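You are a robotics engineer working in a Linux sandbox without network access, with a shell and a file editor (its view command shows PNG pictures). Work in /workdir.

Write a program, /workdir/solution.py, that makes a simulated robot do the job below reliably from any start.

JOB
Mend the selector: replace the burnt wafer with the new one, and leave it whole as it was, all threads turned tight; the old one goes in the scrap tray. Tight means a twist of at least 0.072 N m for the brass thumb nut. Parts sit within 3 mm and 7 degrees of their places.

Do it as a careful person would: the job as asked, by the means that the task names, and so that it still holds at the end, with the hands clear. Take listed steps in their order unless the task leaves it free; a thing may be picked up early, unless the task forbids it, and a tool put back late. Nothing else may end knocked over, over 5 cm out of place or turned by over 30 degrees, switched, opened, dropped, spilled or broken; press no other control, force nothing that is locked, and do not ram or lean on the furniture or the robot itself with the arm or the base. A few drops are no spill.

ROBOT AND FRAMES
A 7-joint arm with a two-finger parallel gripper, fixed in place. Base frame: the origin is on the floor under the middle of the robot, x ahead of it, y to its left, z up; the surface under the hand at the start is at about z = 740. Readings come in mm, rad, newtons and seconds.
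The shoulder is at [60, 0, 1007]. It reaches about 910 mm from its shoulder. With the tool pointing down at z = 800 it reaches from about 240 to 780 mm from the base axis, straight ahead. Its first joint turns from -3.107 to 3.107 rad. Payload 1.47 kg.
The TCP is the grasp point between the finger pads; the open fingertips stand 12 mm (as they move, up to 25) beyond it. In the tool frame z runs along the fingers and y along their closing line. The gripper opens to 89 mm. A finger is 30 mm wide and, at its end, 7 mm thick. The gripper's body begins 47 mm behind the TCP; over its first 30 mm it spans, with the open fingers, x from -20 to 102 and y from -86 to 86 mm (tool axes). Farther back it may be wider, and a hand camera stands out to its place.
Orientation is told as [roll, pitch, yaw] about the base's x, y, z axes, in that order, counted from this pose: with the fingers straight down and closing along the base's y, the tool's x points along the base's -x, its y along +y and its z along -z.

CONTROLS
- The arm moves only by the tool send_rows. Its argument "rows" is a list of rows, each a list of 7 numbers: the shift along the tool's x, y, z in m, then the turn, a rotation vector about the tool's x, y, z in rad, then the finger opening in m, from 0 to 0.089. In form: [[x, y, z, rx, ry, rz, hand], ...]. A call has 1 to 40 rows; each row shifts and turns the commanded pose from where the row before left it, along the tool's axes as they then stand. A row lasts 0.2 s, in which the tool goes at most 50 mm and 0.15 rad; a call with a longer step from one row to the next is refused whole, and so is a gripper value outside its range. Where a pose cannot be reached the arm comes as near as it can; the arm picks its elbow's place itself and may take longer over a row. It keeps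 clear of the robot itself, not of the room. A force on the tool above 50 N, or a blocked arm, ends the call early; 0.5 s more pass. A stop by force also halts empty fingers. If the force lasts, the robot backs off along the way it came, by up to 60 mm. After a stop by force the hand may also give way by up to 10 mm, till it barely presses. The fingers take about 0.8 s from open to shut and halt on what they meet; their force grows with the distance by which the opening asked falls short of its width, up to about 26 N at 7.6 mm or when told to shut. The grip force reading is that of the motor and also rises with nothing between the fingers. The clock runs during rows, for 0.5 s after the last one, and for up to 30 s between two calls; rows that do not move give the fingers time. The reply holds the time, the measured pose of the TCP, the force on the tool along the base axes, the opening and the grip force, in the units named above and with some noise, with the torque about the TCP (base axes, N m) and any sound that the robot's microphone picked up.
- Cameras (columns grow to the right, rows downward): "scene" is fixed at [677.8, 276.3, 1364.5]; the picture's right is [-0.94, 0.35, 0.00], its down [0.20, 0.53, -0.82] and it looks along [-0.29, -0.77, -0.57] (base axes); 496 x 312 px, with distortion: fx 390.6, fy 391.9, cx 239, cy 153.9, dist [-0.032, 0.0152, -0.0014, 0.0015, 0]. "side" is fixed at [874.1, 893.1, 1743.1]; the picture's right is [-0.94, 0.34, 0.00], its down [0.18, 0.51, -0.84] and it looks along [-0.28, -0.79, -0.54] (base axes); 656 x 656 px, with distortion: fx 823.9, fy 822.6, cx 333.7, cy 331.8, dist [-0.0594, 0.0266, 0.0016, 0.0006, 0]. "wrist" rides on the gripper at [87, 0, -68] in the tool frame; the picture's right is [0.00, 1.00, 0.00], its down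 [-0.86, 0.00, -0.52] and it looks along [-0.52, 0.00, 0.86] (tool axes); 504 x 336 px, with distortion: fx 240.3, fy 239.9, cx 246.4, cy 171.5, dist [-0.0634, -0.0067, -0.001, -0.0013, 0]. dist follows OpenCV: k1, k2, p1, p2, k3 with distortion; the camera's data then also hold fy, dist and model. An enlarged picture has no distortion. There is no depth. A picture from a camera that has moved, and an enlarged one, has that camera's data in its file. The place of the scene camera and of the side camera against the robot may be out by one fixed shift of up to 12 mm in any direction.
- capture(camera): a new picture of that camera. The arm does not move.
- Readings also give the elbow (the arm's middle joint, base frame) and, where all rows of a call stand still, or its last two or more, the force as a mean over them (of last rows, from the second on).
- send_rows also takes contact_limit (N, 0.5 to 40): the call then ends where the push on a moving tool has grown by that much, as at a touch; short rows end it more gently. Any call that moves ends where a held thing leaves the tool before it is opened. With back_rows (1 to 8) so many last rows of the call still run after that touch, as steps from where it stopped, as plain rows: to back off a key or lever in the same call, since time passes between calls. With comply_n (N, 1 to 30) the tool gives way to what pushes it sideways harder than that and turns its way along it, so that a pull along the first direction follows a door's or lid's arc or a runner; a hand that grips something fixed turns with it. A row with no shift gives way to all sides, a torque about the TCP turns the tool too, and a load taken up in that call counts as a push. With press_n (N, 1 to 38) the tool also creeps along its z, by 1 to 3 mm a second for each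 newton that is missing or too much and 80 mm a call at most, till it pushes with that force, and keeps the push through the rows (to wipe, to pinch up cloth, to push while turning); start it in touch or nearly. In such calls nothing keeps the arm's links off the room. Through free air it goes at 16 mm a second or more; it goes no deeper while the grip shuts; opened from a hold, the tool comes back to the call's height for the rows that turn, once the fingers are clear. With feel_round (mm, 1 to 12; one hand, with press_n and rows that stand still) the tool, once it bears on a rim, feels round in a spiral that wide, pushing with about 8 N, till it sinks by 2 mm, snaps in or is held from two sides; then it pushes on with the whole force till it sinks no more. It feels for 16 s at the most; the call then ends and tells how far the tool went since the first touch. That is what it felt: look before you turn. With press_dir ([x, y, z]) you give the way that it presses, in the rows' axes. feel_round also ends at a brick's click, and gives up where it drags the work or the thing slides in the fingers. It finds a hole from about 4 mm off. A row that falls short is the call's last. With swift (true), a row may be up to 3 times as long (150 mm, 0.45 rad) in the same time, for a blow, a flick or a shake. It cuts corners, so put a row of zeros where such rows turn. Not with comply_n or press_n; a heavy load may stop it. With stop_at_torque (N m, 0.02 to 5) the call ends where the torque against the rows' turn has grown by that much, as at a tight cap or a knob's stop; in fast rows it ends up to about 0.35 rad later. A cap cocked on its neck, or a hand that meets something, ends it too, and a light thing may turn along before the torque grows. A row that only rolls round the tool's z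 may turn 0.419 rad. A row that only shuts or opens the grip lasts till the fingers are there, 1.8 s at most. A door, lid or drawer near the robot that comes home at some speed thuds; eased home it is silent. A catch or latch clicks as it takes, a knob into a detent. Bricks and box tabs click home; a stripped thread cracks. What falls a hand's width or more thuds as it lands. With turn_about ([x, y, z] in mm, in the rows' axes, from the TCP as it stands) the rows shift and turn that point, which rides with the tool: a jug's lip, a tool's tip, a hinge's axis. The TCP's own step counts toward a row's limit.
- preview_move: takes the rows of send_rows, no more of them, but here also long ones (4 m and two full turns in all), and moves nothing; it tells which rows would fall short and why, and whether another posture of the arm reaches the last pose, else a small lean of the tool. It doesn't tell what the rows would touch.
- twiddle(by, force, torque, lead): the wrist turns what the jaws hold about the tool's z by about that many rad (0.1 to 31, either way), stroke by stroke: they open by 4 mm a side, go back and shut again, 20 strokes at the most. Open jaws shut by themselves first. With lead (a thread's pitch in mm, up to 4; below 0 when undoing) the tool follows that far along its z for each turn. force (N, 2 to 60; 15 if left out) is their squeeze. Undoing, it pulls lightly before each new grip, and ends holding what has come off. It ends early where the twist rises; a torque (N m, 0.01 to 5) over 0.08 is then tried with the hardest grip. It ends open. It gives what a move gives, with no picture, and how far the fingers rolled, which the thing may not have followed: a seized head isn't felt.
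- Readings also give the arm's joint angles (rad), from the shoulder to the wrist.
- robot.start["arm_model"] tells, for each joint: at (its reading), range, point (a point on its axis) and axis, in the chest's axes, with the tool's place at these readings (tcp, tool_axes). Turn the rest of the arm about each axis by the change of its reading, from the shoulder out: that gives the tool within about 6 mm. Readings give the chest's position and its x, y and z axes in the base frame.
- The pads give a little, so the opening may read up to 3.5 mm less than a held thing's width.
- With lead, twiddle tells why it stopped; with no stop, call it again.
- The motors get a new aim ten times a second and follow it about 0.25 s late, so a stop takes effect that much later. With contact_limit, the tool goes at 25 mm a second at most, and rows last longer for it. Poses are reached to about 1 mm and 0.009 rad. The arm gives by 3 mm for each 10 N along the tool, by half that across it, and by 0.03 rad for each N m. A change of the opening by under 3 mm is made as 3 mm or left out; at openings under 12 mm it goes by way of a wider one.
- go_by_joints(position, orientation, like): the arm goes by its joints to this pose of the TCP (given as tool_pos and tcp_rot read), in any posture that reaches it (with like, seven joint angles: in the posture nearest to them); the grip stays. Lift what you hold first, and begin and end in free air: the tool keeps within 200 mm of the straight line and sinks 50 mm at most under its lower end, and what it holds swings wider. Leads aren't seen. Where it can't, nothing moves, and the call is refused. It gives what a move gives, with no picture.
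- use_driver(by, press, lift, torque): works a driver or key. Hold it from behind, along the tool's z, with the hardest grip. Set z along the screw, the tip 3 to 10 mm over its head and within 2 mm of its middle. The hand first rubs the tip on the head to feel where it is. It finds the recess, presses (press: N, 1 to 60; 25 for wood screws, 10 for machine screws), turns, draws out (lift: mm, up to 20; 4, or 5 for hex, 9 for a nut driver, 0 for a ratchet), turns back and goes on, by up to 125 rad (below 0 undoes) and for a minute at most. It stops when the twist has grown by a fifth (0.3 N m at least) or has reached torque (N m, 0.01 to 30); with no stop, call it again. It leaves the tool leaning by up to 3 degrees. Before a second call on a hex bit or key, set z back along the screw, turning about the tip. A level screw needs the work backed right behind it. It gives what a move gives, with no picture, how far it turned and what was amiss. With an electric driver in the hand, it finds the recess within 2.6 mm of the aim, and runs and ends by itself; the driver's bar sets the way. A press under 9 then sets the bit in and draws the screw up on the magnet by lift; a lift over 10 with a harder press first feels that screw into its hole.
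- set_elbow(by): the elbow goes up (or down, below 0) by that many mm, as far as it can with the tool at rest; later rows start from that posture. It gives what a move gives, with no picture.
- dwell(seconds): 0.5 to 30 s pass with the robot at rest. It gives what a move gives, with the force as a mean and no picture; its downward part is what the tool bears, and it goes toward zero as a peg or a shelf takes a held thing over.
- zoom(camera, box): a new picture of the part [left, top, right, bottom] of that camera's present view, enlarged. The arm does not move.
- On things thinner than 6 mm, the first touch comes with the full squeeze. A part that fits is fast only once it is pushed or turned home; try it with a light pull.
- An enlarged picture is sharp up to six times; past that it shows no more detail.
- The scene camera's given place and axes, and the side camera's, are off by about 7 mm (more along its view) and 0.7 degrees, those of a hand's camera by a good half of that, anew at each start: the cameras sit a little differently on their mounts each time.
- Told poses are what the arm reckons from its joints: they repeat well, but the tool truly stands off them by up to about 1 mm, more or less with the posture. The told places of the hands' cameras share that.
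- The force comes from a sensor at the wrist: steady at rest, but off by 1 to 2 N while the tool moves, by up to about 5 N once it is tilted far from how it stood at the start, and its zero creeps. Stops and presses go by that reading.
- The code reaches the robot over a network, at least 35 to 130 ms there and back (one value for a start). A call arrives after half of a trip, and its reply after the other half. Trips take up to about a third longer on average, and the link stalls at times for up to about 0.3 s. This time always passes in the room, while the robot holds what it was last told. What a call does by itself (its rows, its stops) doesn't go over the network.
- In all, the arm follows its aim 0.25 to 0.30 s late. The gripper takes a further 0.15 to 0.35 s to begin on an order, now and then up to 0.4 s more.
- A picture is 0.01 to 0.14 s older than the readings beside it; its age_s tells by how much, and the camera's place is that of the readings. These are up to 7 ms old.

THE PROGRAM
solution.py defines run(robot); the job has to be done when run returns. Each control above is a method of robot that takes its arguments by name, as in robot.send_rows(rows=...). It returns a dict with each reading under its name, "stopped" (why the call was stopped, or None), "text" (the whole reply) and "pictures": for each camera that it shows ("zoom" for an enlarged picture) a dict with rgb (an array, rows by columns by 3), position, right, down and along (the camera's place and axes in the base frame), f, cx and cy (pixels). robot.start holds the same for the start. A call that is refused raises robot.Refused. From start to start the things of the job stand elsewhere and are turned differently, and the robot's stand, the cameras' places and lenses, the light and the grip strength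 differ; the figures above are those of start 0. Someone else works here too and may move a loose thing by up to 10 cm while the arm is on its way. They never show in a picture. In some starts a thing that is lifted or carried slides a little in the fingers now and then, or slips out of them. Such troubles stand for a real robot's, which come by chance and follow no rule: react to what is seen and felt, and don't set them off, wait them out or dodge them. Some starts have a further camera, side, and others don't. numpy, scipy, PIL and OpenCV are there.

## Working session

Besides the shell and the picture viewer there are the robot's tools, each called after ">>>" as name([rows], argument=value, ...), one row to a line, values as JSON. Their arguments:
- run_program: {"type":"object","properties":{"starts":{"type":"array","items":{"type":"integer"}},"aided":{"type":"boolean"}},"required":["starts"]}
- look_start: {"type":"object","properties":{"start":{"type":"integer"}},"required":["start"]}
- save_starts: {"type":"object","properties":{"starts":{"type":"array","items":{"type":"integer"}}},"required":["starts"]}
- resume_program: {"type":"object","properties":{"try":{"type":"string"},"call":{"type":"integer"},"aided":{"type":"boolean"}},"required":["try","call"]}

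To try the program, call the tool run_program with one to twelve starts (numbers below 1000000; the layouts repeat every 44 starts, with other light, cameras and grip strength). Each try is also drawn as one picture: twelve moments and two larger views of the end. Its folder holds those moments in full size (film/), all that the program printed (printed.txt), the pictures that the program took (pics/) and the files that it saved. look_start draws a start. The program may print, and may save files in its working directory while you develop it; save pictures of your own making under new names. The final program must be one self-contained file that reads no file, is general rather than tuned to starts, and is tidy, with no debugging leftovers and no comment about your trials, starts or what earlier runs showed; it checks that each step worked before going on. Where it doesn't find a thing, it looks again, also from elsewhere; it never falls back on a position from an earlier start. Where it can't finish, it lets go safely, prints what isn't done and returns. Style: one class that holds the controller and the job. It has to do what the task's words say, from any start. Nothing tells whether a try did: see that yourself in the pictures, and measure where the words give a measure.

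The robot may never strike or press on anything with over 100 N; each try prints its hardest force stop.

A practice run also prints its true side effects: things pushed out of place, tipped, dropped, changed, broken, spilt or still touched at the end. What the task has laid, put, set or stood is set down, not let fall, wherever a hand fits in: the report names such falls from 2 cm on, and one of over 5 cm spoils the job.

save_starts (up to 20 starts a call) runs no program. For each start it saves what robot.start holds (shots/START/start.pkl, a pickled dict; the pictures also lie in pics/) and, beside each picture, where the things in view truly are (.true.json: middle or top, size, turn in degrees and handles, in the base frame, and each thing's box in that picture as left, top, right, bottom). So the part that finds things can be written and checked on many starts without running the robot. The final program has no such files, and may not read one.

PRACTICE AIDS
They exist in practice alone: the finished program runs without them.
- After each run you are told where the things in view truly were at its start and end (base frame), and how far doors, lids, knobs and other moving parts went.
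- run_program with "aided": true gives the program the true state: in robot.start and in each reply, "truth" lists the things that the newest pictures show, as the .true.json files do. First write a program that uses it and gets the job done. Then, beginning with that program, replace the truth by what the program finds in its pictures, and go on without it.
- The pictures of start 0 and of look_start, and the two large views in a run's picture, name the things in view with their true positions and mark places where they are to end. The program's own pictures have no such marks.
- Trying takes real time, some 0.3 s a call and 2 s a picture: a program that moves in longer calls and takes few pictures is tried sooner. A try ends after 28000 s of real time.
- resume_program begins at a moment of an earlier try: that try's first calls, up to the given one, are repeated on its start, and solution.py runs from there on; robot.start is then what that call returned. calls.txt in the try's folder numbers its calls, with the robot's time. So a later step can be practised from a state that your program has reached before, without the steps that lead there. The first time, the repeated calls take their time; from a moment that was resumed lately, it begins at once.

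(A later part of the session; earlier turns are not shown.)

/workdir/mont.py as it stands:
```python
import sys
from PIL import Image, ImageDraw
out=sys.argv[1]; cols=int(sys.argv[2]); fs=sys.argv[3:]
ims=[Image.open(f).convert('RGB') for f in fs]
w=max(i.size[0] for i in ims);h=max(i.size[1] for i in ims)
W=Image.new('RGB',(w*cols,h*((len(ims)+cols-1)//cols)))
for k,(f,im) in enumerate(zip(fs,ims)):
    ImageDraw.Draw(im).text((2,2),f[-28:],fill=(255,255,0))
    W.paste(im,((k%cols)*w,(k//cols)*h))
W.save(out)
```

```bash
cd /workdir; cat dev/parts.py
```

```text
# ---------------------------------------------------------------- the things of the job
# Frames lie in the middle of the underside: x along the length, y away from red stripe and pointer, z up.

# width: across the grip; gap: the opening to come in with; waist: height of the middle of the gripped band;
# depth: how far the fingertips should pass the waist; x, z: the part's seat in the selector.
Part = namedtuple("Part", "name kind height width gap waist depth x z")

BURNT_WAFER = Part("burnt wafer", "wafer", 6, 50, 66, 3, 6, 0, 76)
NEW_WAFER = BURNT_WAFER._replace(name="new wafer")
LEFT_SPACER = Part("left spacer", "spacer", 18, 12, 26, 9, 4, -32, 82)
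RIGHT_SPACER = LEFT_SPACER._replace(name="right spacer", x=32)
PLATE = Part("scale plate", "plate", 5, 52, 68, 2.5, 5, 0, 100)
LEFT_NUT = Part("left thumb nut", "nut", 14, 18.5, 27, 9.5, 5, -32, 105)
RIGHT_NUT = LEFT_NUT._replace(name="right thumb nut", x=32)
KNOB = Part("knob", "knob", 20, 23.7, 40, 11, 6, 0, 108)
TRAY = Part("scrap tray", "tray", 25, 130, 0, 0, 0, 0, 0)

UPPER_PARTS = [LEFT_SPACER, RIGHT_SPACER, PLATE, LEFT_NUT, RIGHT_NUT, KNOB]
FLAT, ROUND = ("wafer", "plate"), ("spacer", "nut")
LID_TOP, STUD_TOP, SHAFT_TOP = 34.0, 115.0, 121.0
THREAD_PITCH = 0.8
TIGHTENING = 0.14      # N m, about twice of what counts as tight
DRAGGING = 5.0         # N, the push with which the fingertips draw a part along
RESTING_TILTS = {"spacer": (0, 90), "nut": (0, 53, 90, 130, 180), "knob": (0, 99, 180)}   # degrees
LEANINGS = [[(side * x, side * y) for x, y in turns] for side in (1, -1)
            for turns in ([(12, 0), (22, 0), (32, 0)], [(45, 0), (60, 0), (75, 0)], [(0, 10), (0, 18), (0, 26)],
                          [(14, 10), (28, 10)], [(14, -10), (28, -10)])]
# Places on the mat, such that no part is carried over one that already lies there.
PARKING = {KNOB: (-85, -215), RIGHT_NUT: (100, -215), LEFT_NUT: (-80, -150), PLATE: (10, -190),
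           RIGHT_SPACER: (40, -125), LEFT_SPACER: (-25, -125)}
PARKING_AREA = [(x, y) for x in range(-185, 196, 10) for y in range(-245, -124, 10) if x < 60 or y < -210]


def holes(z):
    return shape(line(circle(3.1, 32), z), line(circle(3.1, -32), z), line(circle(3.5), z))


def post(radius, top, x):
    return shape(block(circle(radius, x), 34, top), line(circle(radius - 0.7, x)[::2], top))


SHAPES = {
    "wafer": shape(prism(np.array([(40, -8), (40, 8), (14.5, 25), (-14.5, 25),
                                   (-40, 8), (-40, -8), (-14.5, -25), (14.5, -25)]), 0, 6), holes(6)),
    "plate": shape(prism(box(92, 52, corner=5), 0, 5), holes(5), line(box(80.5, 3.25, 0, -23.2), 5.1)),
    "spacer": shape(drum(6.3, 0.3, 17.8), line(circle(3.2), 17.8), line(circle(3.2), 0.2)),
    "nut": shape(block(circle(9), 5, 13.5), block(circle(6.5), 0, 5),
                 {"drums": [(0, 0, 9.25, 5.5, 13), (0, 0, 6.5, 0, 5)]}, line(circle(8.8), 14),
                 line(circle(9.2), 5.2, 4.0), line(circle(2.8), 14), line(circle(6), 0), line(circle(2.8), 0)),
    "knob": shape(drum(13.5, 0, 2.8), block(circle(11.7), 2.8, 19), {"drums": [(0, 0, 12.1, 4, 18)]},
                  line(circle(11.25), 20.3), line(box(2.3, 10.4, 0, -6), 20.3, 1.0), line(circle(4), 0)),
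    "tray": shape(line(box(130, 150, corner=8), 25, 4.0),
                  *[block(wall, 0, 24) for side in (1, -1)
                    for wall in (box(3, 150, side * 63.5), box(130, 3, 0, side * 73.5))]),
}
BASE_SHAPE = shape(block(box(146, 106), 0, 33.5), line(box(141.3, 101.2), 33.8, 3.0),
                   line(box(80.5, 6, 0, -45.2), 34),
                   *[line(circle(2.75, x, y)[::3], 34.4) for x in (-64.3, 64.3) for y in (-44.3, 44.3)],
                   post(2.5, STUD_TOP, 32), post(2.5, STUD_TOP, -32), post(3, SHAFT_TOP, 0),
                   block(circle(6, 32), 34, 76), block(circle(6, -32), 34, 76),
                   {"solids": placed(SHAPES["wafer"], 0, 0, 52)["solids"]})


def middle_of(part, frame):
    return carried(frame, part.height / 2 * UP)


def outline_of(part, frame):
    return carried(frame, np.vstack(SHAPES[part.kind]["edges"])[:, :3])


def room_between(part, frame, other, other_frame):
    """The gap between two things as seen from above; none if the first lies amid the second."""
    if norm((frame - other_frame)[:2, 3]) < 0.6 * other.width:
        return 0.0
    return norm(outline_of(part, frame)[:, None, :2] - outline_of(other, other_frame)[:, :2], axis=2).min()


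def resting_poses(part, place, tilt, step):
    """The ways in which the part can lie at that tilt over a place, step degrees apart."""
    piece = pose(turn=(0, math.radians(tilt), 0)) @ pose(-part.height / 2 * UP)
    piece = raised(piece, -outline_of(part, piece)[:, 2].min() if tilt else part.height / 2)
    if part.kind in RESTING_TILTS and tilt % 180 == 0:
        return [place @ piece]
    turns = range(-180, 180, step) if part.kind in ("nut", "knob") else range(-90, 90, step)
    return [frame @ piece for frame in variants(place, turns)]


def leaning_poses(part, frame, turns):
    """A flat part tipped by each of the turns (degrees about its x and y), with its lowest edge on its floor."""
    middle = pose(part.height / 2 * UP)
    poses = [each @ middle @ pose(turn=np.radians([*turn, 0])) @ inverse(middle)
             for turn in turns for each in variants(frame, (-5, 0, 5))]
    return [raised(each, frame[2, 3] - outline_of(part, each)[:, 2].min()) for each in poses]


def on_known_floor(frame):
    return tilt_of(frame) < 1e-3 and min(abs(frame[2, 3] - z) for z in (MAT_Z, RAIL_Z)) < 1e-3


def stripe_redness(view, plate):
    stripe = np.array([(x, -23.2, PLATE.height) for x in range(-36, 37, 3)])
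    return (chroma(colours_at(view, carried(plate, stripe))[0]) @ (1, -1, 0)).mean()


def right_way_round(view, part, frame):
    """The pose turned so that it agrees with the knob's white pointer or the plate's red stripe."""
    if part is KNOB and tilt_of(frame) < 0.5:
        frames = variants(frame, range(0, 360, 5))
        pointer = np.array([(0, -y, part.height) for y in range(4, 11)])
        light = np.array([colours_at(view, carried(each, pointer))[0].mean() for each in frames])
        return frames[(2 * light - np.roll(light, 4) - np.roll(light, -4)).argmax()]
    if part is PLATE:
        return max(variants(frame, (0, 180)), key=lambda each: stripe_redness(view, each))
    return frame


# ---------------------------------------------------------------- the arm and the hand

SHOULDER = np.array([60.0, 0.0, 1007.0])
WRIST_LENGTH = 247.0   # from the wrist's middle to the TCP
WRIST_REACH = 718.0    # from the shoulder to the wrist's middle
CLEAR_Z = 910.0        # the TCP's height at which a held part passes over the selector
ROLL_LIMIT = 2.6       # of the last joint
STEEPEST = 1.13        # the pitch up to which the hand stays clear of the mat
STROKE_RISE = THREAD_PITCH * ROLL_LIMIT / math.pi   # of a nut in one stroke of the last joint


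def tip_length(opening):
    """How far the fingertips stand beyond the TCP."""
    return math.sqrt(55 ** 2 - (opening / 2 - 9) ** 2) - 29.8


def finger(side, opening):
    """The solids of one finger in the tool's frame."""
    return shape(block(box(31, 9, 0, side * (opening / 2 + 4.5)), -50, tip_length(opening) + 0.5),
                 block(box(33, 24, 0, side * (opening / 2 + 12)), -50, tip_length(opening) - 17))


def lattice(step, *ranges):
    axes = [np.linspace(low, high, 1 + math.ceil((high - low) / step)) for low, high in ranges]
    return np.stack(np.meshgrid(*axes), -1).reshape(-1, len(ranges))


def hand_points(part):
    """Points that fill the hand as it comes in to grip the part, in the tool's frame."""
    inner, tip = part.gap / 2 - 1, tip_length(part.width)
    one = np.vstack([lattice(4, (-15, 15), (inner, inner + 9), (tip - 17, tip)),
                     lattice(5, (-17, 17), (inner, inner + 26), (-47, tip - 17))])
    return np.vstack([one, one * (1, -1, 1), lattice(7, (-22, 104), (-86, 86), (-61, -47)),
                      lattice(16, (-45, 110), (-86, 86), (-240, -77))])


def clashes(points, solids):
    return any(((points @ planes[:, :3].T + planes[:, 3]).max(1) < 0.3).any() for planes in solids)


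def bearing(place):
    return math.atan2(place[1] - SHOULDER[1], place[0] - SHOULDER[0])


def overreach(tool):
    return norm(tool[:3, 3] - WRIST_LENGTH * tool[:3, 2] - SHOULDER) - WRIST_REACH


def within_reach(tool):
    """The tool's pose, drawn towards the robot as far as it must be."""
    angle = bearing(tool[:3, 3])
    for _ in range(150):
        if overreach(tool) <= 0:
            break
        tool = shifted(tool, (-2 * math.cos(angle), -2 * math.sin(angle), 0))
    return tool


def roll_of(tool):
    """About where the last joint stands at this pose."""
    return wrap(bearing(tool[:3, 3]) - math.atan2(tool[0, 1], -tool[1, 1]))


def at_height(frame, z):
    return shifted(frame, UP * (z - frame[2, 3]))


def raised(frame, by):
    return shifted(frame, UP * by)


def turned(frame, turn, about):
    """The pose turned by a rotation vector in the base's axes about a point."""
    return pose(about, turn) @ shifted(frame, -np.asarray(about))


def backed(tool, by):
    """The tool's pose drawn back along its fingers."""
    return tool @ pose((0, 0, -by))


def grip_of(part, depth=None, pitch=0.0, along=0.0):
    """The tool's pose in the frame of a part that it grips; a pitch above 0 lifts the camera's side."""
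    depth = part.depth if depth is None else depth
    return pose((0, 0, part.waist), (0, -pitch, 0)) @ pose((along, 0, tip_length(part.width) - depth)) @ FLIP


def lowest_tip(part, tool):
    """The height of the lowest corner of the fingers that grip the part."""
    return carried(tool, np.array([(x, 0, tip_length(part.width)) for x in (15, -15)]))[:, 2].min()


def grip_frames(part, frame):
    """The part's frame turned about its waist to each stand in which it can be gripped from above."""
    anyhow = sorted(range(-165, 181, 15), key=abs)
    if part.kind in FLAT or tilt_of(frame) < 0.5:
        return variants(frame, anyhow if part.kind in ROUND else [0, 180] + anyhow * (part is KNOB))
    stand = level(*(carried(frame, part.waist * UP) - part.waist * UP), math.atan2(frame[1, 2], frame[0, 2]))
    return variants(stand, anyhow if tilt_of(frame) > 2.8 else (0, 180))


def grips_of(part, frame):
    """Poses of the tool that grip a loose part, the handiest first. A toppled part may also be taken askew."""
    floor = outline_of(part, frame)[:, 2].min() - 10 * (part.kind in FLAT and frame[2, 3] > RAIL_Z - 2)
    toppled = part.kind not in FLAT and tilt_of(frame) >= 0.5
    square = grip_frames(part, frame)
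    askew = [variants(square[0], turns) + variants(square[0], np.add(turns, 180))
             for turns in ((15, -15, 90), (30, -30, 75, -75), (50, -50)) if toppled]
    for deepest, stands in product((part.depth, 1.5), [square] + askew):
        for pitch, along, stand in product(np.radians([0, 10, 20, 30, 45, 60, -10, -20]),
                                           (10, 6, 13, 0, -6, -12) if toppled else (0, 4, -4, 8, -8, 12, -12), stands):
            room = lowest_tip(part, stand @ grip_of(part, 0, pitch, along)) - floor - 0.4
            depth = min(deepest, room / math.cos(pitch))
            if depth > 1:
                yield stand @ grip_of(part, depth, pitch, along)


class Setback(Exception):
    """A step went wrong; it may be tried again."""
```

View /workdir/runs/032_start138/film.png

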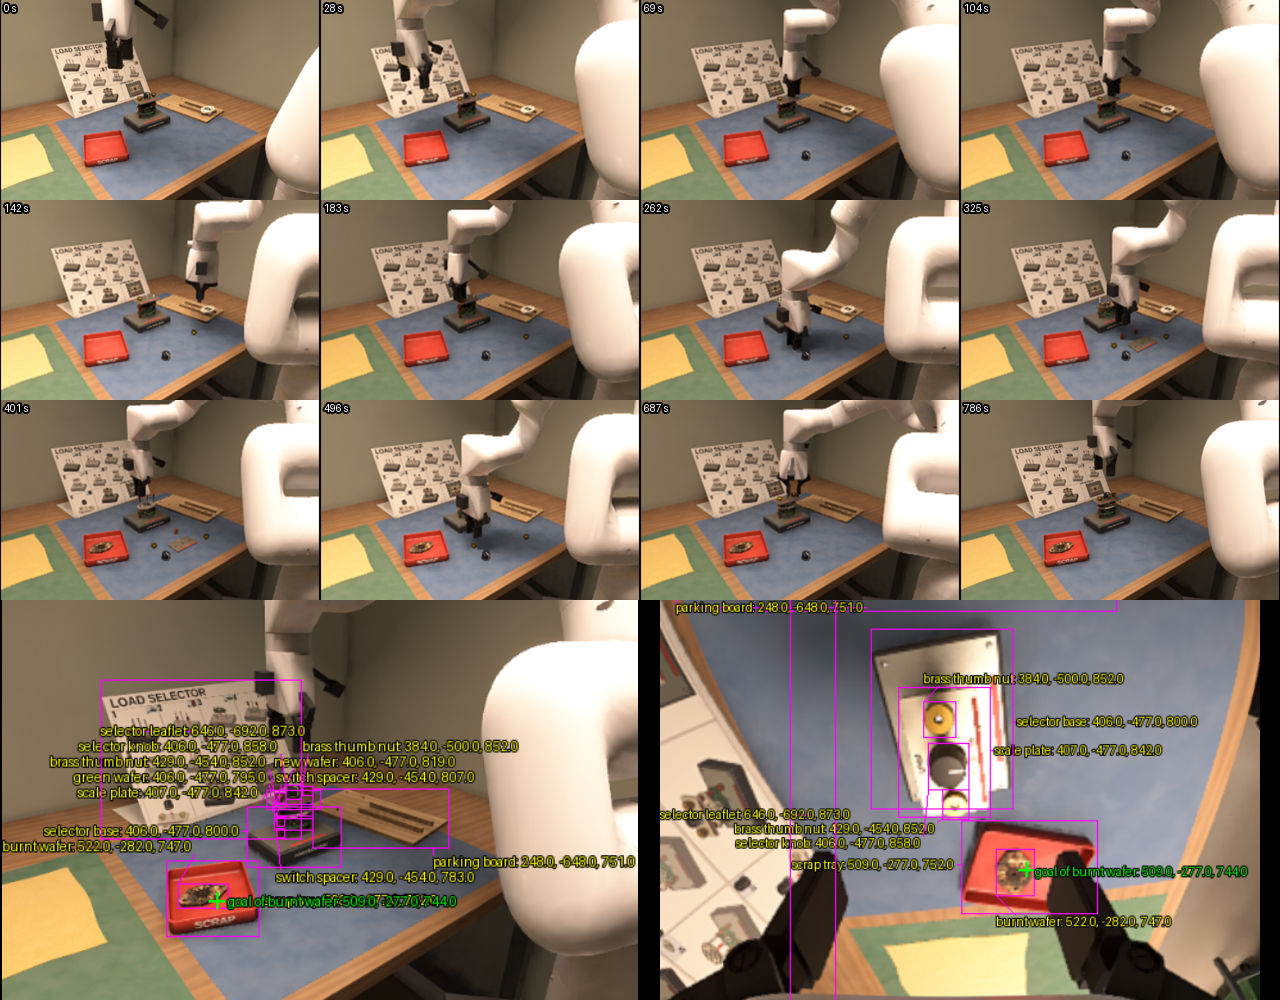

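>>> run_program(starts=[140,141,142,143,144,145,146,147,148,149,150,151])

```text
start 140: the program ran to its end; ended at 1032 s after 472 calls; force stops 0; side effects: none; picture: runs/036_start140/film.png
truly, at the start (base frame, mm): switch spacer middle [500.0, -525.0, 783.0], turned -135.0 degrees; switch spacer middle [455.0, -571.0, 783.0], turned -135.0 degrees; switch spacer middle [500.0, -525.0, 807.0], turned -135.0 degrees; switch spacer middle [455.0, -571.0, 807.0], turned -135.0 degrees; switch spacer middle [500.0, -525.0, 831.0], turned -135.0 degrees; switch spacer middle [455.0, -571.0, 831.0], turned -135.0 degrees; green wafer middle [477.0, -548.0, 795.0], turned -135.0 degrees; new wafer middle [233.0, -599.0, 765.0], turned -134.0 degrees; scale plate middle [477.0, -548.0, 842.0], turned -135.0 degrees; brass thumb nut middle [500.0, -525.0, 852.0], turned -135.0 degrees; brass thumb nut middle [455.0, -571.0, 852.0], turned -135.0 degrees; selector knob middle [477.0, -548.0, 858.0], turned -135.0 degrees; burnt wafer middle [477.0, -548.0, 819.0], turned -135.0 degrees; scrap top [578.0, -402.0, 744.0], turned -148.0 degrees; selector base middle [477.0, -548.0, 800.0], turned -135.0 degrees; parking board middle [306.0, -668.0, 751.0], turned -134.0 degrees
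truly, at the end (base frame, mm): switch spacer middle [500.0, -526.0, 783.0], turned -135.0 degrees; switch spacer middle [455.0, -571.0, 783.0], turned -135.0 degrees; switch spacer middle [500.0, -526.0, 807.0], turned -135.0 degrees; switch spacer middle [455.0, -571.0, 807.0], turned -135.0 degrees; switch spacer middle [500.0, -526.0, 831.0], turned -95.0 degrees; switch spacer middle [455.0, -571.0, 831.0], turned 18.0 degrees; green wafer middle [477.0, -548.0, 795.0], turned -135.0 degrees; new wafer middle [477.0, -549.0, 819.0], turned -135.0 degrees; scale plate middle [337.0, -423.0, 742.0], turned 44.0 degrees; brass thumb nut middle [428.0, -385.0, 747.0], turned -135.0 degrees; brass thumb nut middle [255.0, -467.0, 747.0], turned -141.0 degrees; selector knob middle [385.0, -336.0, 750.0], turned -135.0 degrees; burnt wafer middle [578.0, -403.0, 747.0], turned -135.0 degrees; scrap top [577.0, -402.0, 744.0], turned -148.0 degrees; selector base middle [477.0, -548.0, 800.0], turned -135.0 degrees; scrap tray middle [577.0, -402.0, 752.0], turned -148.0 degrees
Setback: the scale plate slipped out of the fingers.
Setback: the right spacer slipped out of the fingers.
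Setback: the scale plate slipped out of the fingers.
Setback: the scale plate lay where it could not be gripped.
Setback: the fingers did not find the scale plate.
Setback: the scale plate does not sit in its place.
Setback: the scale plate slipped out of the fingers.
Setback: the scale plate lay where it could not be gripped.
Setback: the scale plate does not sit in its place.
Setback: the scale plate does not sit in its place.
Setback: the scale plate does not sit in its place.
Setback: the scale plate slipped out of the fingers.
Not done: mount the scale plate; mount the left thumb nut; mount the right thumb nut; tighten the left thumb nut again; mount the knob.

start 141: the program ran to its end; ended at 755 s after 337 calls; force stops 0; side effects: none; picture: runs/036_start141/film.png
truly, at the start (base frame, mm): switch spacer middle [535.0, -419.0, 783.0], turned -135.0 degrees; switch spacer middle [535.0, -419.0, 807.0], turned -135.0 degrees; switch spacer middle [535.0, -419.0, 831.0], turned -135.0 degrees; green wafer middle [513.0, -442.0, 795.0], turned -135.0 degrees; new wafer middle [262.0, -515.0, 765.0], turned -140.0 degrees; scale plate middle [513.0, -442.0, 842.0], turned -135.0 degrees; brass thumb nut middle [535.0, -419.0, 852.0], turned -135.0 degrees; brass thumb nut middle [490.0, -465.0, 852.0], turned -135.0 degrees; selector knob middle [513.0, -442.0, 858.0], turned -135.0 degrees; burnt wafer middle [513.0, -442.0, 819.0], turned -135.0 degrees; scrap top [603.0, -268.0, 744.0], turned -145.0 degrees
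truly, at the end (base frame, mm): switch spacer middle [535.0, -419.0, 783.0], turned -135.0 degrees; switch spacer middle [535.0, -419.0, 807.0], turned -135.0 degrees; switch spacer middle [535.0, -419.0, 831.0], turned -135.0 degrees; green wafer middle [512.0, -442.0, 795.0], turned -135.0 degrees; new wafer middle [512.0, -442.0, 819.0], turned -135.0 degrees; scale plate middle [512.0, -442.0, 842.0], turned -135.0 degrees; brass thumb nut middle [535.0, -419.0, 852.0], turned -170.0 degrees; brass thumb nut middle [490.0, -465.0, 852.0], turned -174.0 degrees; selector knob middle [512.0, -442.0, 858.0], turned -135.0 degrees; burnt wafer middle [603.0, -268.0, 747.0], turned -135.0 degrees; scrap top [603.0, -268.0, 744.0], turned -145.0 degrees; selector base middle [512.0, -442.0, 800.0], turned -135.0 degrees; scrap tray middle [603.0, -268.0, 752.0], turned -145.0 degrees; parking board middle [326.0, -591.0, 751.0], turned -140.0 degrees; selector leaflet middle [779.0, -630.0, 873.0], turned -135.0 degrees
The selector is mended.

start 142: the program ran to its end; ended at 767 s after 348 calls; force stops 0; side effects: none; picture: runs/036_start142/film.png
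truly, at the start (base frame, mm): switch spacer middle [500.0, -384.0, 783.0], turned -135.0 degrees; switch spacer middle [500.0, -384.0, 807.0], turned -135.0 degrees; switch spacer middle [500.0, -384.0, 831.0], turned -135.0 degrees; green wafer middle [477.0, -407.0, 795.0], turned -135.0 degrees; new wafer middle [279.0, -475.0, 765.0], turned -153.0 degrees; scale plate middle [477.0, -407.0, 842.0], turned -135.0 degrees; brass thumb nut middle [500.0, -384.0, 852.0], turned -135.0 degrees; brass thumb nut middle [455.0, -429.0, 852.0], turned -135.0 degrees; selector knob middle [477.0, -407.0, 858.0], turned -135.0 degrees; burnt wafer middle [477.0, -407.0, 819.0], turned -135.0 degrees; scrap top [589.0, -242.0, 744.0], turned -149.0 degrees; parking board middle [324.0, -564.0, 751.0], turned -153.0 degrees; selector base middle [477.0, -407.0, 800.0], turned -135.0 degrees
truly, at the end (base frame, mm): switch spacer middle [500.0, -384.0, 783.0], turned -135.0 degrees; switch spacer middle [500.0, -384.0, 807.0], turned -135.0 degrees; switch spacer middle [500.0, -384.0, 831.0], turned -135.0 degrees; green wafer middle [477.0, -407.0, 795.0], turned -135.0 degrees; new wafer middle [477.0, -407.0, 819.0], turned -135.0 degrees; scale plate middle [477.0, -407.0, 842.0], turned -134.0 degrees; brass thumb nut middle [500.0, -384.0, 852.0], turned -177.0 degrees; brass thumb nut middle [455.0, -429.0, 852.0], turned 176.0 degrees; selector knob middle [477.0, -407.0, 858.0], turned -133.0 degrees; burnt wafer middle [589.0, -241.0, 747.0], turned -134.0 degrees; scrap top [590.0, -242.0, 744.0], turned -149.0 degrees; selector base middle [477.0, -407.0, 800.0], turned -135.0 degrees; scrap tray middle [590.0, -242.0, 752.0], turned -149.0 degrees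; parking board middle [324.0, -564.0, 751.0], turned -153.0 degrees; selector leaflet middle [639.0, -682.0, 873.0], turned -145.0 degrees
Setback: the fingers did not find the knob.
The selector is mended.

start 143: the program ran to its end; ended at 845 s after 391 calls; force stops 0; side effects: none; picture: runs/036_start143/film.png
truly, at the start (base frame, mm): switch spacer middle [394.0, -490.0, 783.0], turned -135.0 degrees; switch spacer middle [348.0, -535.0, 783.0], turned -135.0 degrees; switch spacer middle [394.0, -490.0, 807.0], turned -135.0 degrees; switch spacer middle [348.0, -535.0, 807.0], turned -135.0 degrees; switch spacer middle [394.0, -490.0, 831.0], turned -135.0 degrees; switch spacer middle [348.0, -535.0, 831.0], turned -135.0 degrees; green wafer middle [371.0, -513.0, 795.0], turned -135.0 degrees; new wafer middle [212.0, -618.0, 765.0], turned -141.0 degrees; scale plate middle [371.0, -513.0, 842.0], turned -135.0 degrees; brass thumb nut middle [394.0, -490.0, 852.0], turned -135.0 degrees; brass thumb nut middle [348.0, -535.0, 852.0], turned -135.0 degrees; selector knob middle [371.0, -513.0, 858.0], turned -135.0 degrees; burnt wafer middle [371.0, -513.0, 819.0], turned -135.0 degrees; scrap top [469.0, -367.0, 744.0], turned -123.0 degrees
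truly, at the end (base frame, mm): switch spacer middle [394.0, -490.0, 783.0], turned -135.0 degrees; switch spacer middle [349.0, -535.0, 783.0], turned -135.0 degrees; switch spacer middle [394.0, -490.0, 807.0], turned -135.0 degrees; switch spacer middle [349.0, -536.0, 807.0], turned -135.0 degrees; switch spacer middle [394.0, -490.0, 831.0], turned -135.0 degrees; switch spacer middle [349.0, -536.0, 831.0], turned -135.0 degrees; green wafer middle [371.0, -513.0, 795.0], turned -135.0 degrees; new wafer middle [371.0, -513.0, 819.0], turned -135.0 degrees; scale plate middle [372.0, -513.0, 842.0], turned -135.0 degrees; brass thumb nut middle [394.0, -490.0, 852.0], turned 103.0 degrees; brass thumb nut middle [349.0, -535.0, 852.0], turned -169.0 degrees; selector knob middle [371.0, -513.0, 858.0], turned -133.0 degrees; burnt wafer middle [469.0, -367.0, 747.0], turned -135.0 degrees; scrap top [469.0, -367.0, 744.0], turned -123.0 degrees; selector base middle [371.0, -513.0, 800.0], turned -135.0 degrees; scrap tray middle [469.0, -367.0, 752.0], turned -123.0 degrees
Setback: the left thumb nut slipped out of the fingers.
Setback: the fingers did not find the left thumb nut.
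The selector is mended.

start 144: the program ran to its end; ended at 744 s after 336 calls; force stops 0; side effects: none; picture: runs/036_start144/film.png
truly, at the start (base frame, mm): switch spacer middle [429.0, -455.0, 783.0], turned -135.0 degrees; switch spacer middle [384.0, -500.0, 783.0], turned -135.0 degrees; switch spacer middle [429.0, -455.0, 807.0], turned -135.0 degrees; switch spacer middle [384.0, -500.0, 807.0], turned -135.0 degrees; switch spacer middle [429.0, -455.0, 831.0], turned -135.0 degrees; green wafer middle [406.0, -477.0, 795.0], turned -135.0 degrees; new wafer middle [230.0, -548.0, 765.0], turned -141.0 degrees; scale plate middle [406.0, -477.0, 842.0], turned -135.0 degrees; brass thumb nut middle [429.0, -455.0, 852.0], turned -135.0 degrees; brass thumb nut middle [384.0, -500.0, 852.0], turned -135.0 degrees; selector knob middle [406.0, -477.0, 858.0], turned -135.0 degrees; burnt wafer middle [406.0, -477.0, 819.0], turned -135.0 degrees; scrap top [501.0, -288.0, 744.0], turned -151.0 degrees; scrap tray middle [501.0, -288.0, 752.0], turned -151.0 degrees; selector base middle [406.0, -477.0, 800.0], turned -135.0 degrees; parking board middle [293.0, -626.0, 751.0], turned -141.0 degrees
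truly, at the end (base frame, mm): switch spacer middle [429.0, -455.0, 783.0], turned -135.0 degrees; switch spacer middle [384.0, -500.0, 783.0], turned -135.0 degrees; switch spacer middle [429.0, -455.0, 807.0], turned -135.0 degrees; switch spacer middle [384.0, -500.0, 807.0], turned -135.0 degrees; switch spacer middle [429.0, -455.0, 831.0], turned -135.0 degrees; green wafer middle [406.0, -477.0, 795.0], turned -135.0 degrees; new wafer middle [407.0, -478.0, 819.0], turned -135.0 degrees; scale plate middle [407.0, -478.0, 842.0], turned -135.0 degrees; brass thumb nut middle [429.0, -455.0, 852.0], turned -176.0 degrees; brass thumb nut middle [384.0, -500.0, 852.0], turned -169.0 degrees; selector knob middle [406.0, -477.0, 858.0], turned -135.0 degrees; burnt wafer middle [502.0, -289.0, 747.0], turned -135.0 degrees; scrap top [501.0, -288.0, 744.0], turned -151.0 degrees; selector base middle [406.0, -477.0, 800.0], turned -135.0 degrees; parking board middle [293.0, -626.0, 751.0], turned -141.0 degrees; scrap tray middle [501.0, -288.0, 752.0], turned -151.0 degrees
The selector is mended.

start 145: the program ran to its end; ended at 821 s after 325 calls; force stops 0; side effects: none; picture: runs/036_start145/film.png
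truly, at the start (base frame, mm): switch spacer middle [571.0, -455.0, 783.0], turned -135.0 degrees; switch spacer middle [571.0, -455.0, 807.0], turned -135.0 degrees; green wafer middle [548.0, -477.0, 795.0], turned -135.0 degrees; new wafer middle [316.0, -554.0, 765.0], turned -126.0 degrees; scale plate middle [548.0, -477.0, 842.0], turned -135.0 degrees; brass thumb nut middle [571.0, -455.0, 852.0], turned -135.0 degrees; brass thumb nut middle [525.0, -500.0, 852.0], turned -135.0 degrees; selector knob middle [548.0, -477.0, 858.0], turned -135.0 degrees; burnt wafer middle [548.0, -477.0, 819.0], turned -135.0 degrees; scrap top [647.0, -272.0, 744.0], turned -153.0 degrees; parking board middle [396.0, -613.0, 751.0], turned -126.0 degrees
truly, at the end (base frame, mm): switch spacer middle [570.0, -455.0, 783.0], turned -135.0 degrees; switch spacer middle [570.0, -455.0, 807.0], turned -135.0 degrees; green wafer middle [548.0, -477.0, 795.0], turned -135.0 degrees; new wafer middle [548.0, -478.0, 819.0], turned -135.0 degrees; scale plate middle [548.0, -478.0, 842.0], turned -135.0 degrees; brass thumb nut middle [570.0, -455.0, 852.0], turned -176.0 degrees; brass thumb nut middle [525.0, -500.0, 852.0], turned -175.0 degrees; selector knob middle [548.0, -477.0, 858.0], turned -135.0 degrees; burnt wafer middle [647.0, -273.0, 747.0], turned -135.0 degrees; scrap top [647.0, -272.0, 744.0], turned -153.0 degrees; selector base middle [548.0, -477.0, 800.0], turned -135.0 degrees; parking board middle [396.0, -613.0, 751.0], turned -126.0 degrees; scrap tray middle [647.0, -272.0, 752.0], turned -153.0 degrees; selector leaflet middle [691.0, -767.0, 873.0], turned -129.0 degrees
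The selector is mended.

start 146: the program ran to its end; ended at 744 s after 331 calls; force stops 0; side effects: none; picture: runs/036_start146/film.png
truly, at the start (base frame, mm): switch spacer middle [429.0, -525.0, 783.0], turned -135.0 degrees; switch spacer middle [429.0, -525.0, 807.0], turned -135.0 degrees; switch spacer middle [429.0, -525.0, 831.0], turned -135.0 degrees; green wafer middle [406.0, -548.0, 795.0], turned -135.0 degrees; new wafer middle [135.0, -644.0, 765.0], turned -124.0 degrees; scale plate middle [406.0, -548.0, 842.0], turned -135.0 degrees; brass thumb nut middle [429.0, -525.0, 852.0], turned -135.0 degrees; brass thumb nut middle [384.0, -571.0, 852.0], turned -135.0 degrees; selector knob middle [406.0, -548.0, 858.0], turned -135.0 degrees; burnt wafer middle [406.0, -548.0, 819.0], turned -135.0 degrees; scrap top [583.0, -393.0, 744.0], turned -141.0 degrees
truly, at the end (base frame, mm): switch spacer middle [429.0, -526.0, 783.0], turned -135.0 degrees; switch spacer middle [429.0, -526.0, 807.0], turned -135.0 degrees; switch spacer middle [429.0, -526.0, 831.0], turned -135.0 degrees; green wafer middle [406.0, -548.0, 795.0], turned -135.0 degrees; new wafer middle [407.0, -548.0, 819.0], turned -135.0 degrees; scale plate middle [407.0, -548.0, 842.0], turned -135.0 degrees; brass thumb nut middle [429.0, -525.0, 852.0], turned -173.0 degrees; brass thumb nut middle [384.0, -571.0, 852.0], turned -171.0 degrees; selector knob middle [406.0, -548.0, 858.0], turned -136.0 degrees; burnt wafer middle [583.0, -394.0, 747.0], turned -136.0 degrees; scrap top [583.0, -393.0, 744.0], turned -141.0 degrees; selector base middle [406.0, -548.0, 800.0], turned -135.0 degrees; scrap tray middle [583.0, -393.0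, 752.0], turned -141.0 degrees; parking board middle [218.0, -700.0, 751.0], turned -124.0 degrees; selector leaflet middle [619.0, -778.0, 873.0], turned -144.0 degrees
The selector is mended.

start 147: the program ran to its end; ended at 745 s after 337 calls; force stops 0; side effects: none; picture: runs/036_start147/film.png
truly, at the start (base frame, mm): switch spacer middle [429.0, -455.0, 783.0], turned -135.0 degrees; switch spacer middle [429.0, -455.0, 807.0], turned -135.0 degrees; switch spacer middle [429.0, -455.0, 831.0], turned -135.0 degrees; green wafer middle [406.0, -477.0, 795.0], turned -135.0 degrees; new wafer middle [146.0, -535.0, 765.0], turned -134.0 degrees; scale plate middle [406.0, -477.0, 842.0], turned -135.0 degrees; brass thumb nut middle [429.0, -455.0, 852.0], turned -135.0 degrees; brass thumb nut middle [384.0, -500.0, 852.0], turned -135.0 degrees; selector knob middle [406.0, -477.0, 858.0], turned -135.0 degrees; burnt wafer middle [406.0, -477.0, 819.0], turned -135.0 degrees; scrap top [507.0, -295.0, 744.0], turned -132.0 degrees; parking board middle [218.0, -604.0, 751.0], turned -134.0 degrees; selector base middle [406.0, -477.0, 800.0], turned -135.0 degrees
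truly, at the end (base frame, mm): switch spacer middle [429.0, -455.0, 783.0], turned -135.0 degrees; switch spacer middle [429.0, -455.0, 807.0], turned -135.0 degrees; switch spacer middle [430.0, -455.0, 831.0], turned -135.0 degrees; green wafer middle [407.0, -477.0, 795.0], turned -135.0 degrees; new wafer middle [407.0, -478.0, 819.0], turned -135.0 degrees; scale plate middle [407.0, -478.0, 842.0], turned -135.0 degrees; brass thumb nut middle [429.0, -455.0, 852.0], turned -177.0 degrees; brass thumb nut middle [384.0, -500.0, 852.0], turned -169.0 degrees; selector knob middle [406.0, -477.0, 858.0], turned -136.0 degrees; burnt wafer middle [507.0, -294.0, 747.0], turned -135.0 degrees; scrap top [507.0, -295.0, 744.0], turned -132.0 degrees; selector base middle [406.0, -477.0, 800.0], turned -135.0 degrees; scrap tray middle [507.0, -295.0, 752.0], turned -132.0 degrees; selector leaflet middle [535.0, -732.0, 873.0], turned -119.0 degrees; parking board middle [218.0, -604.0, 751.0], turned -134.0 degrees
The selector is mended.

start 148: the program ran to its end; ended at 799 s after 357 calls; force stops 0; side effects: none; picture: runs/036_start148/film.png
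truly, at the start (base frame, mm): switch spacer middle [535.0, -490.0, 783.0], turned -135.0 degrees; switch spacer middle [535.0, -490.0, 807.0], turned -135.0 degrees; green wafer middle [513.0, -513.0, 795.0], turned -135.0 degrees; new wafer middle [264.0, -586.0, 765.0], turned -131.0 degrees; scale plate middle [513.0, -513.0, 842.0], turned -135.0 degrees; brass thumb nut middle [535.0, -490.0, 852.0], turned -135.0 degrees; brass thumb nut middle [490.0, -535.0, 852.0], turned -135.0 degrees; selector knob middle [513.0, -513.0, 858.0], turned -135.0 degrees; burnt wafer middle [513.0, -513.0, 819.0], turned -135.0 degrees; scrap top [687.0, -401.0, 744.0], turned -115.0 degrees; selector base middle [513.0, -513.0, 800.0], turned -135.0 degrees; parking board middle [340.0, -651.0, 751.0], turned -131.0 degrees; scrap tray middle [687.0, -401.0, 752.0], turned -115.0 degrees
truly, at the end (base frame, mm): switch spacer middle [535.0, -490.0, 783.0], turned -135.0 degrees; switch spacer middle [535.0, -491.0, 807.0], turned -135.0 degrees; green wafer middle [513.0, -513.0, 795.0], turned -135.0 degrees; new wafer middle [512.0, -513.0, 819.0], turned -135.0 degrees; scale plate middle [513.0, -513.0, 842.0], turned -135.0 degrees; brass thumb nut middle [535.0, -490.0, 852.0], turned -177.0 degrees; brass thumb nut middle [490.0, -535.0, 852.0], turned 180.0 degrees; selector knob middle [512.0, -513.0, 858.0], turned -135.0 degrees; burnt wafer middle [686.0, -401.0, 747.0], turned -134.0 degrees; scrap top [687.0, -401.0, 744.0], turned -115.0 degrees; selector base middle [512.0, -513.0, 800.0], turned -135.0 degrees; scrap tray middle [687.0, -401.0, 752.0], turned -115.0 degrees; selector leaflet middle [679.0, -728.0, 873.0], turned -129.0 degrees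; parking board middle [340.0, -651.0, 751.0], turned -131.0 degrees
Setback: the scale plate slipped out of the fingers.
The selector is mended.

start 149: the program ran to its end; ended at 753 s after 334 calls; force stops 0; side effects: none; picture: runs/036_start149/film.png
truly, at the start (base frame, mm): switch spacer middle [535.0, -349.0, 783.0], turned -135.0 degrees; switch spacer middle [490.0, -394.0, 783.0], turned -135.0 degrees; switch spacer middle [535.0, -349.0, 807.0], turned -135.0 degrees; switch spacer middle [490.0, -394.0, 807.0], turned -135.0 degrees; switch spacer middle [535.0, -349.0, 831.0], turned -135.0 degrees; green wafer middle [513.0, -371.0, 795.0], turned -135.0 degrees; new wafer middle [318.0, -503.0, 765.0], turned -129.0 degrees; scale plate middle [513.0, -371.0, 842.0], turned -135.0 degrees; brass thumb nut middle [535.0, -349.0, 852.0], turned -135.0 degrees; brass thumb nut middle [490.0, -394.0, 852.0], turned -135.0 degrees; selector knob middle [513.0, -371.0, 858.0], turned -135.0 degrees; burnt wafer middle [513.0, -371.0, 819.0], turned -135.0 degrees; scrap top [698.0, -264.0, 744.0], turned -170.0 degrees; selector base middle [513.0, -371.0, 800.0], turned -135.0 degrees; scrap tray middle [698.0, -264.0, 752.0], turned -170.0 degrees
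truly, at the end (base frame, mm): switch spacer middle [535.0, -349.0, 783.0], turned -135.0 degrees; switch spacer middle [490.0, -394.0, 783.0], turned -135.0 degrees; switch spacer middle [535.0, -349.0, 807.0], turned -135.0 degrees; switch spacer middle [490.0, -394.0, 807.0], turned -135.0 degrees; switch spacer middle [535.0, -349.0, 831.0], turned -135.0 degrees; green wafer middle [513.0, -371.0, 795.0], turned -135.0 degrees; new wafer middle [512.0, -372.0, 819.0], turned -135.0 degrees; scale plate middle [513.0, -372.0, 842.0], turned -135.0 degrees; brass thumb nut middle [535.0, -349.0, 852.0], turned 161.0 degrees; brass thumb nut middle [490.0, -394.0, 852.0], turned -178.0 degrees; selector knob middle [513.0, -371.0, 858.0], turned -133.0 degrees; burnt wafer middle [699.0, -265.0, 747.0], turned -135.0 degrees; scrap top [698.0, -264.0, 744.0], turned -170.0 degrees; selector base middle [513.0, -371.0, 800.0], turned -135.0 degrees; scrap tray middle [698.0, -264.0, 752.0], turned -170.0 degrees; parking board middle [396.0, -565.0, 751.0], turned -129.0 degrees
The selector is mended.

start 150: the program ran to its end; ended at 751 s after 337 calls; force stops 0; side effects: none; picture: runs/036_start150/film.png
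truly, at the start (base frame, mm): switch spacer middle [464.0, -490.0, 783.0], turned -135.0 degrees; switch spacer middle [464.0, -490.0, 807.0], turned -135.0 degrees; green wafer middle [442.0, -513.0, 795.0], turned -135.0 degrees; new wafer middle [240.0, -610.0, 765.0], turned -139.0 degrees; scale plate middle [442.0, -513.0, 842.0], turned -135.0 degrees; brass thumb nut middle [464.0, -490.0, 852.0], turned -135.0 degrees; brass thumb nut middle [419.0, -535.0, 852.0], turned -135.0 degrees; selector knob middle [442.0, -513.0, 858.0], turned -135.0 degrees; burnt wafer middle [442.0, -513.0, 819.0], turned -135.0 degrees; scrap top [645.0, -469.0, 744.0], turned -150.0 degrees
truly, at the end (base frame, mm): switch spacer middle [464.0, -490.0, 783.0], turned -135.0 degrees; switch spacer middle [465.0, -491.0, 807.0], turned -135.0 degrees; green wafer middle [442.0, -513.0, 795.0], turned -135.0 degrees; new wafer middle [442.0, -513.0, 819.0], turned -135.0 degrees; scale plate middle [442.0, -513.0, 842.0], turned -135.0 degrees; brass thumb nut middle [464.0, -490.0, 852.0], turned -173.0 degrees; brass thumb nut middle [419.0, -535.0, 852.0], turned -170.0 degrees; selector knob middle [442.0, -513.0, 858.0], turned -136.0 degrees; burnt wafer middle [645.0, -469.0, 747.0], turned -135.0 degrees; scrap top [645.0, -469.0, 744.0], turned -150.0 degrees; selector base middle [442.0, -513.0, 800.0], turned -135.0 degrees; scrap tray middle [645.0, -469.0, 752.0], turned -150.0 degrees; parking board middle [305.0, -686.0, 751.0], turned -139.0 degrees; selector leaflet middle [736.0, -664.0, 873.0], turned -135.0 degrees
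The selector is mended.

start 151: the program ran to its end; ended at 754 s after 342 calls; force stops 0; side effects: none; picture: runs/036_start151/film.png
truly, at the start (base frame, mm): switch spacer middle [500.0, -313.0, 783.0], turned -135.0 degrees; switch spacer middle [500.0, -313.0, 807.0], turned -135.0 degrees; switch spacer middle [455.0, -359.0, 807.0], turned -135.0 degrees; switch spacer middle [500.0, -313.0, 831.0], turned -135.0 degrees; switch spacer middle [455.0, -359.0, 831.0], turned -135.0 degrees; green wafer middle [477.0, -336.0, 795.0], turned -135.0 degrees; new wafer middle [259.0, -361.0, 765.0], turned -139.0 degrees; scale plate middle [477.0, -336.0, 842.0], turned -135.0 degrees; brass thumb nut middle [500.0, -313.0, 852.0], turned -135.0 degrees; brass thumb nut middle [455.0, -359.0, 852.0], turned -135.0 degrees; selector knob middle [477.0, -336.0, 858.0], turned -135.0 degrees; burnt wafer middle [477.0, -336.0, 819.0], turned -135.0 degrees; scrap top [592.0, -170.0, 744.0], turned -166.0 degrees; selector base middle [477.0, -336.0, 800.0], turned -135.0 degrees; scrap tray middle [592.0, -170.0, 752.0], turned -166.0 degrees; parking board middle [325.0, -437.0, 751.0], turned -139.0 degrees
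truly, at the end (base frame, mm): switch spacer middle [499.0, -314.0, 783.0], turned -136.0 degrees; switch spacer middle [499.0, -314.0, 807.0], turned -136.0 degrees; switch spacer middle [453.0, -358.0, 807.0], turned -136.0 degrees; switch spacer middle [499.0, -314.0, 831.0], turned -136.0 degrees; switch spacer middle [453.0, -358.0, 831.0], turned -135.0 degrees; green wafer middle [476.0, -336.0, 795.0], turned -136.0 degrees; new wafer middle [476.0, -336.0, 819.0], turned -136.0 degrees; scale plate middle [476.0, -336.0, 842.0], turned -136.0 degrees; brass thumb nut middle [499.0, -314.0, 852.0], turned 161.0 degrees; brass thumb nut middle [453.0, -358.0, 852.0], turned -170.0 degrees; selector knob middle [476.0, -336.0, 858.0], turned -134.0 degrees; burnt wafer middle [592.0, -168.0, 747.0], turned -135.0 degrees; scrap top [592.0, -170.0, 744.0], turned -166.0 degrees; selector base middle [476.0, -336.0, 800.0], turned -136.0 degrees; parking board middle [325.0, -437.0, 751.0], turned -139.0 degrees; scrap tray middle [592.0, -170.0, 752.0], turned -166.0 degrees
The selector is mended.
```

```bash
cd /workdir; cmp solution.py dev/old/solution_batch032.py && echo "solution.py is the tested file"; ls runs/036_start140/pics | grep png | tail -90 | tr '\n' ' '
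```

```text
solution.py is the tested file
271_zoom.png 273_zoom.png 283_zoom.png 285_zoom.png 293_zoom.png 295_wrist.png 296_zoom.png 297_zoom.png 298_zoom.png 299_zoom.png 301_zoom.png 304_zoom.png 306_zoom.png 312_zoom.png 313_zoom.png 323_zoom.png 324_zoom.png 326_zoom.png 327_zoom.png 329_wrist.png 330_zoom.png 331_zoom.png 332_zoom.png 333_zoom.png 334_zoom.png 335_zoom.png 336_zoom.png 338_zoom.png 349_zoom.png 351_zoom.png 359_wrist.png 360_zoom.png 361_zoom.png 362_zoom.png 363_zoom.png 365_zoom.png 367_zoom.png 377_zoom.png 379_zoom.png 386_zoom.png 387_zoom.png 397_zoom.png 398_zoom.png 400_zoom.png 401_zoom.png 403_wrist.png 404_zoom.png 405_zoom.png 406_zoom.png 407_zoom.png 408_zoom.png 409_zoom.png 410_zoom.png 412_zoom.png 423_zoom.png 425_zoom.png 431_zoom.png 432_zoom.png 443_zoom.png 444_zoom.png 446_zoom.png 447_zoom.png 449_wrist.png 450_zoom.png 451_zoom.png 452_zoom.png 453_zoom.png 454_zoom.png 455_zoom.png 456_zoom.png 458_zoom.png 469_zoom.png 471_zoom.png 477_zoom.png 478_zoom.png 488_zoom.png 489_zoom.png 491_zoom.png 492_zoom.png 494_wrist.png 495_zoom.png 496_zoom.png 497_zoom.png 498_zoom.png 499_zoom.png 500_zoom.png 501_zoom.png 503_zoom.png 514_zoom.png 516_zoom.png 
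```

View /workdir/runs/036_start140/film.png

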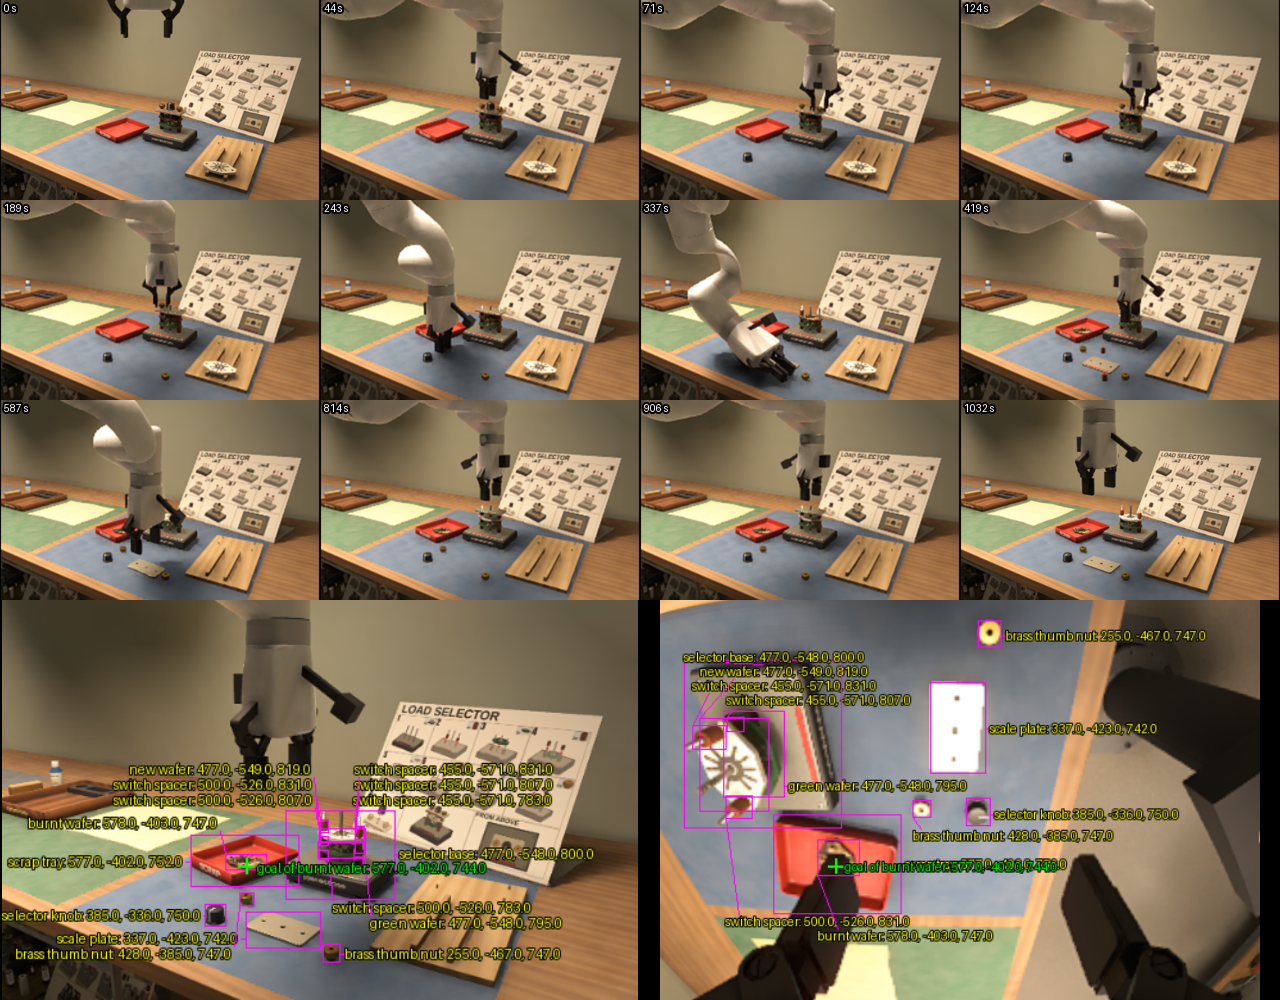

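```bash
cd /workdir; rm -f m1.png; P=runs/036_start140/pics; python3 mont.py m1.png 4 $P/283_zoom.png $P/293_zoom.png $P/295_wrist.png $P/301_zoom.png $P/306_zoom.png $P/313_zoom.png $P/327_zoom.png $P/401_zoom.png; python3 -m py_compile solution.py && cmp solution.py runs/036_start151/solution.py && echo "final file = last tested file"
```

```text
final file = last tested file
```

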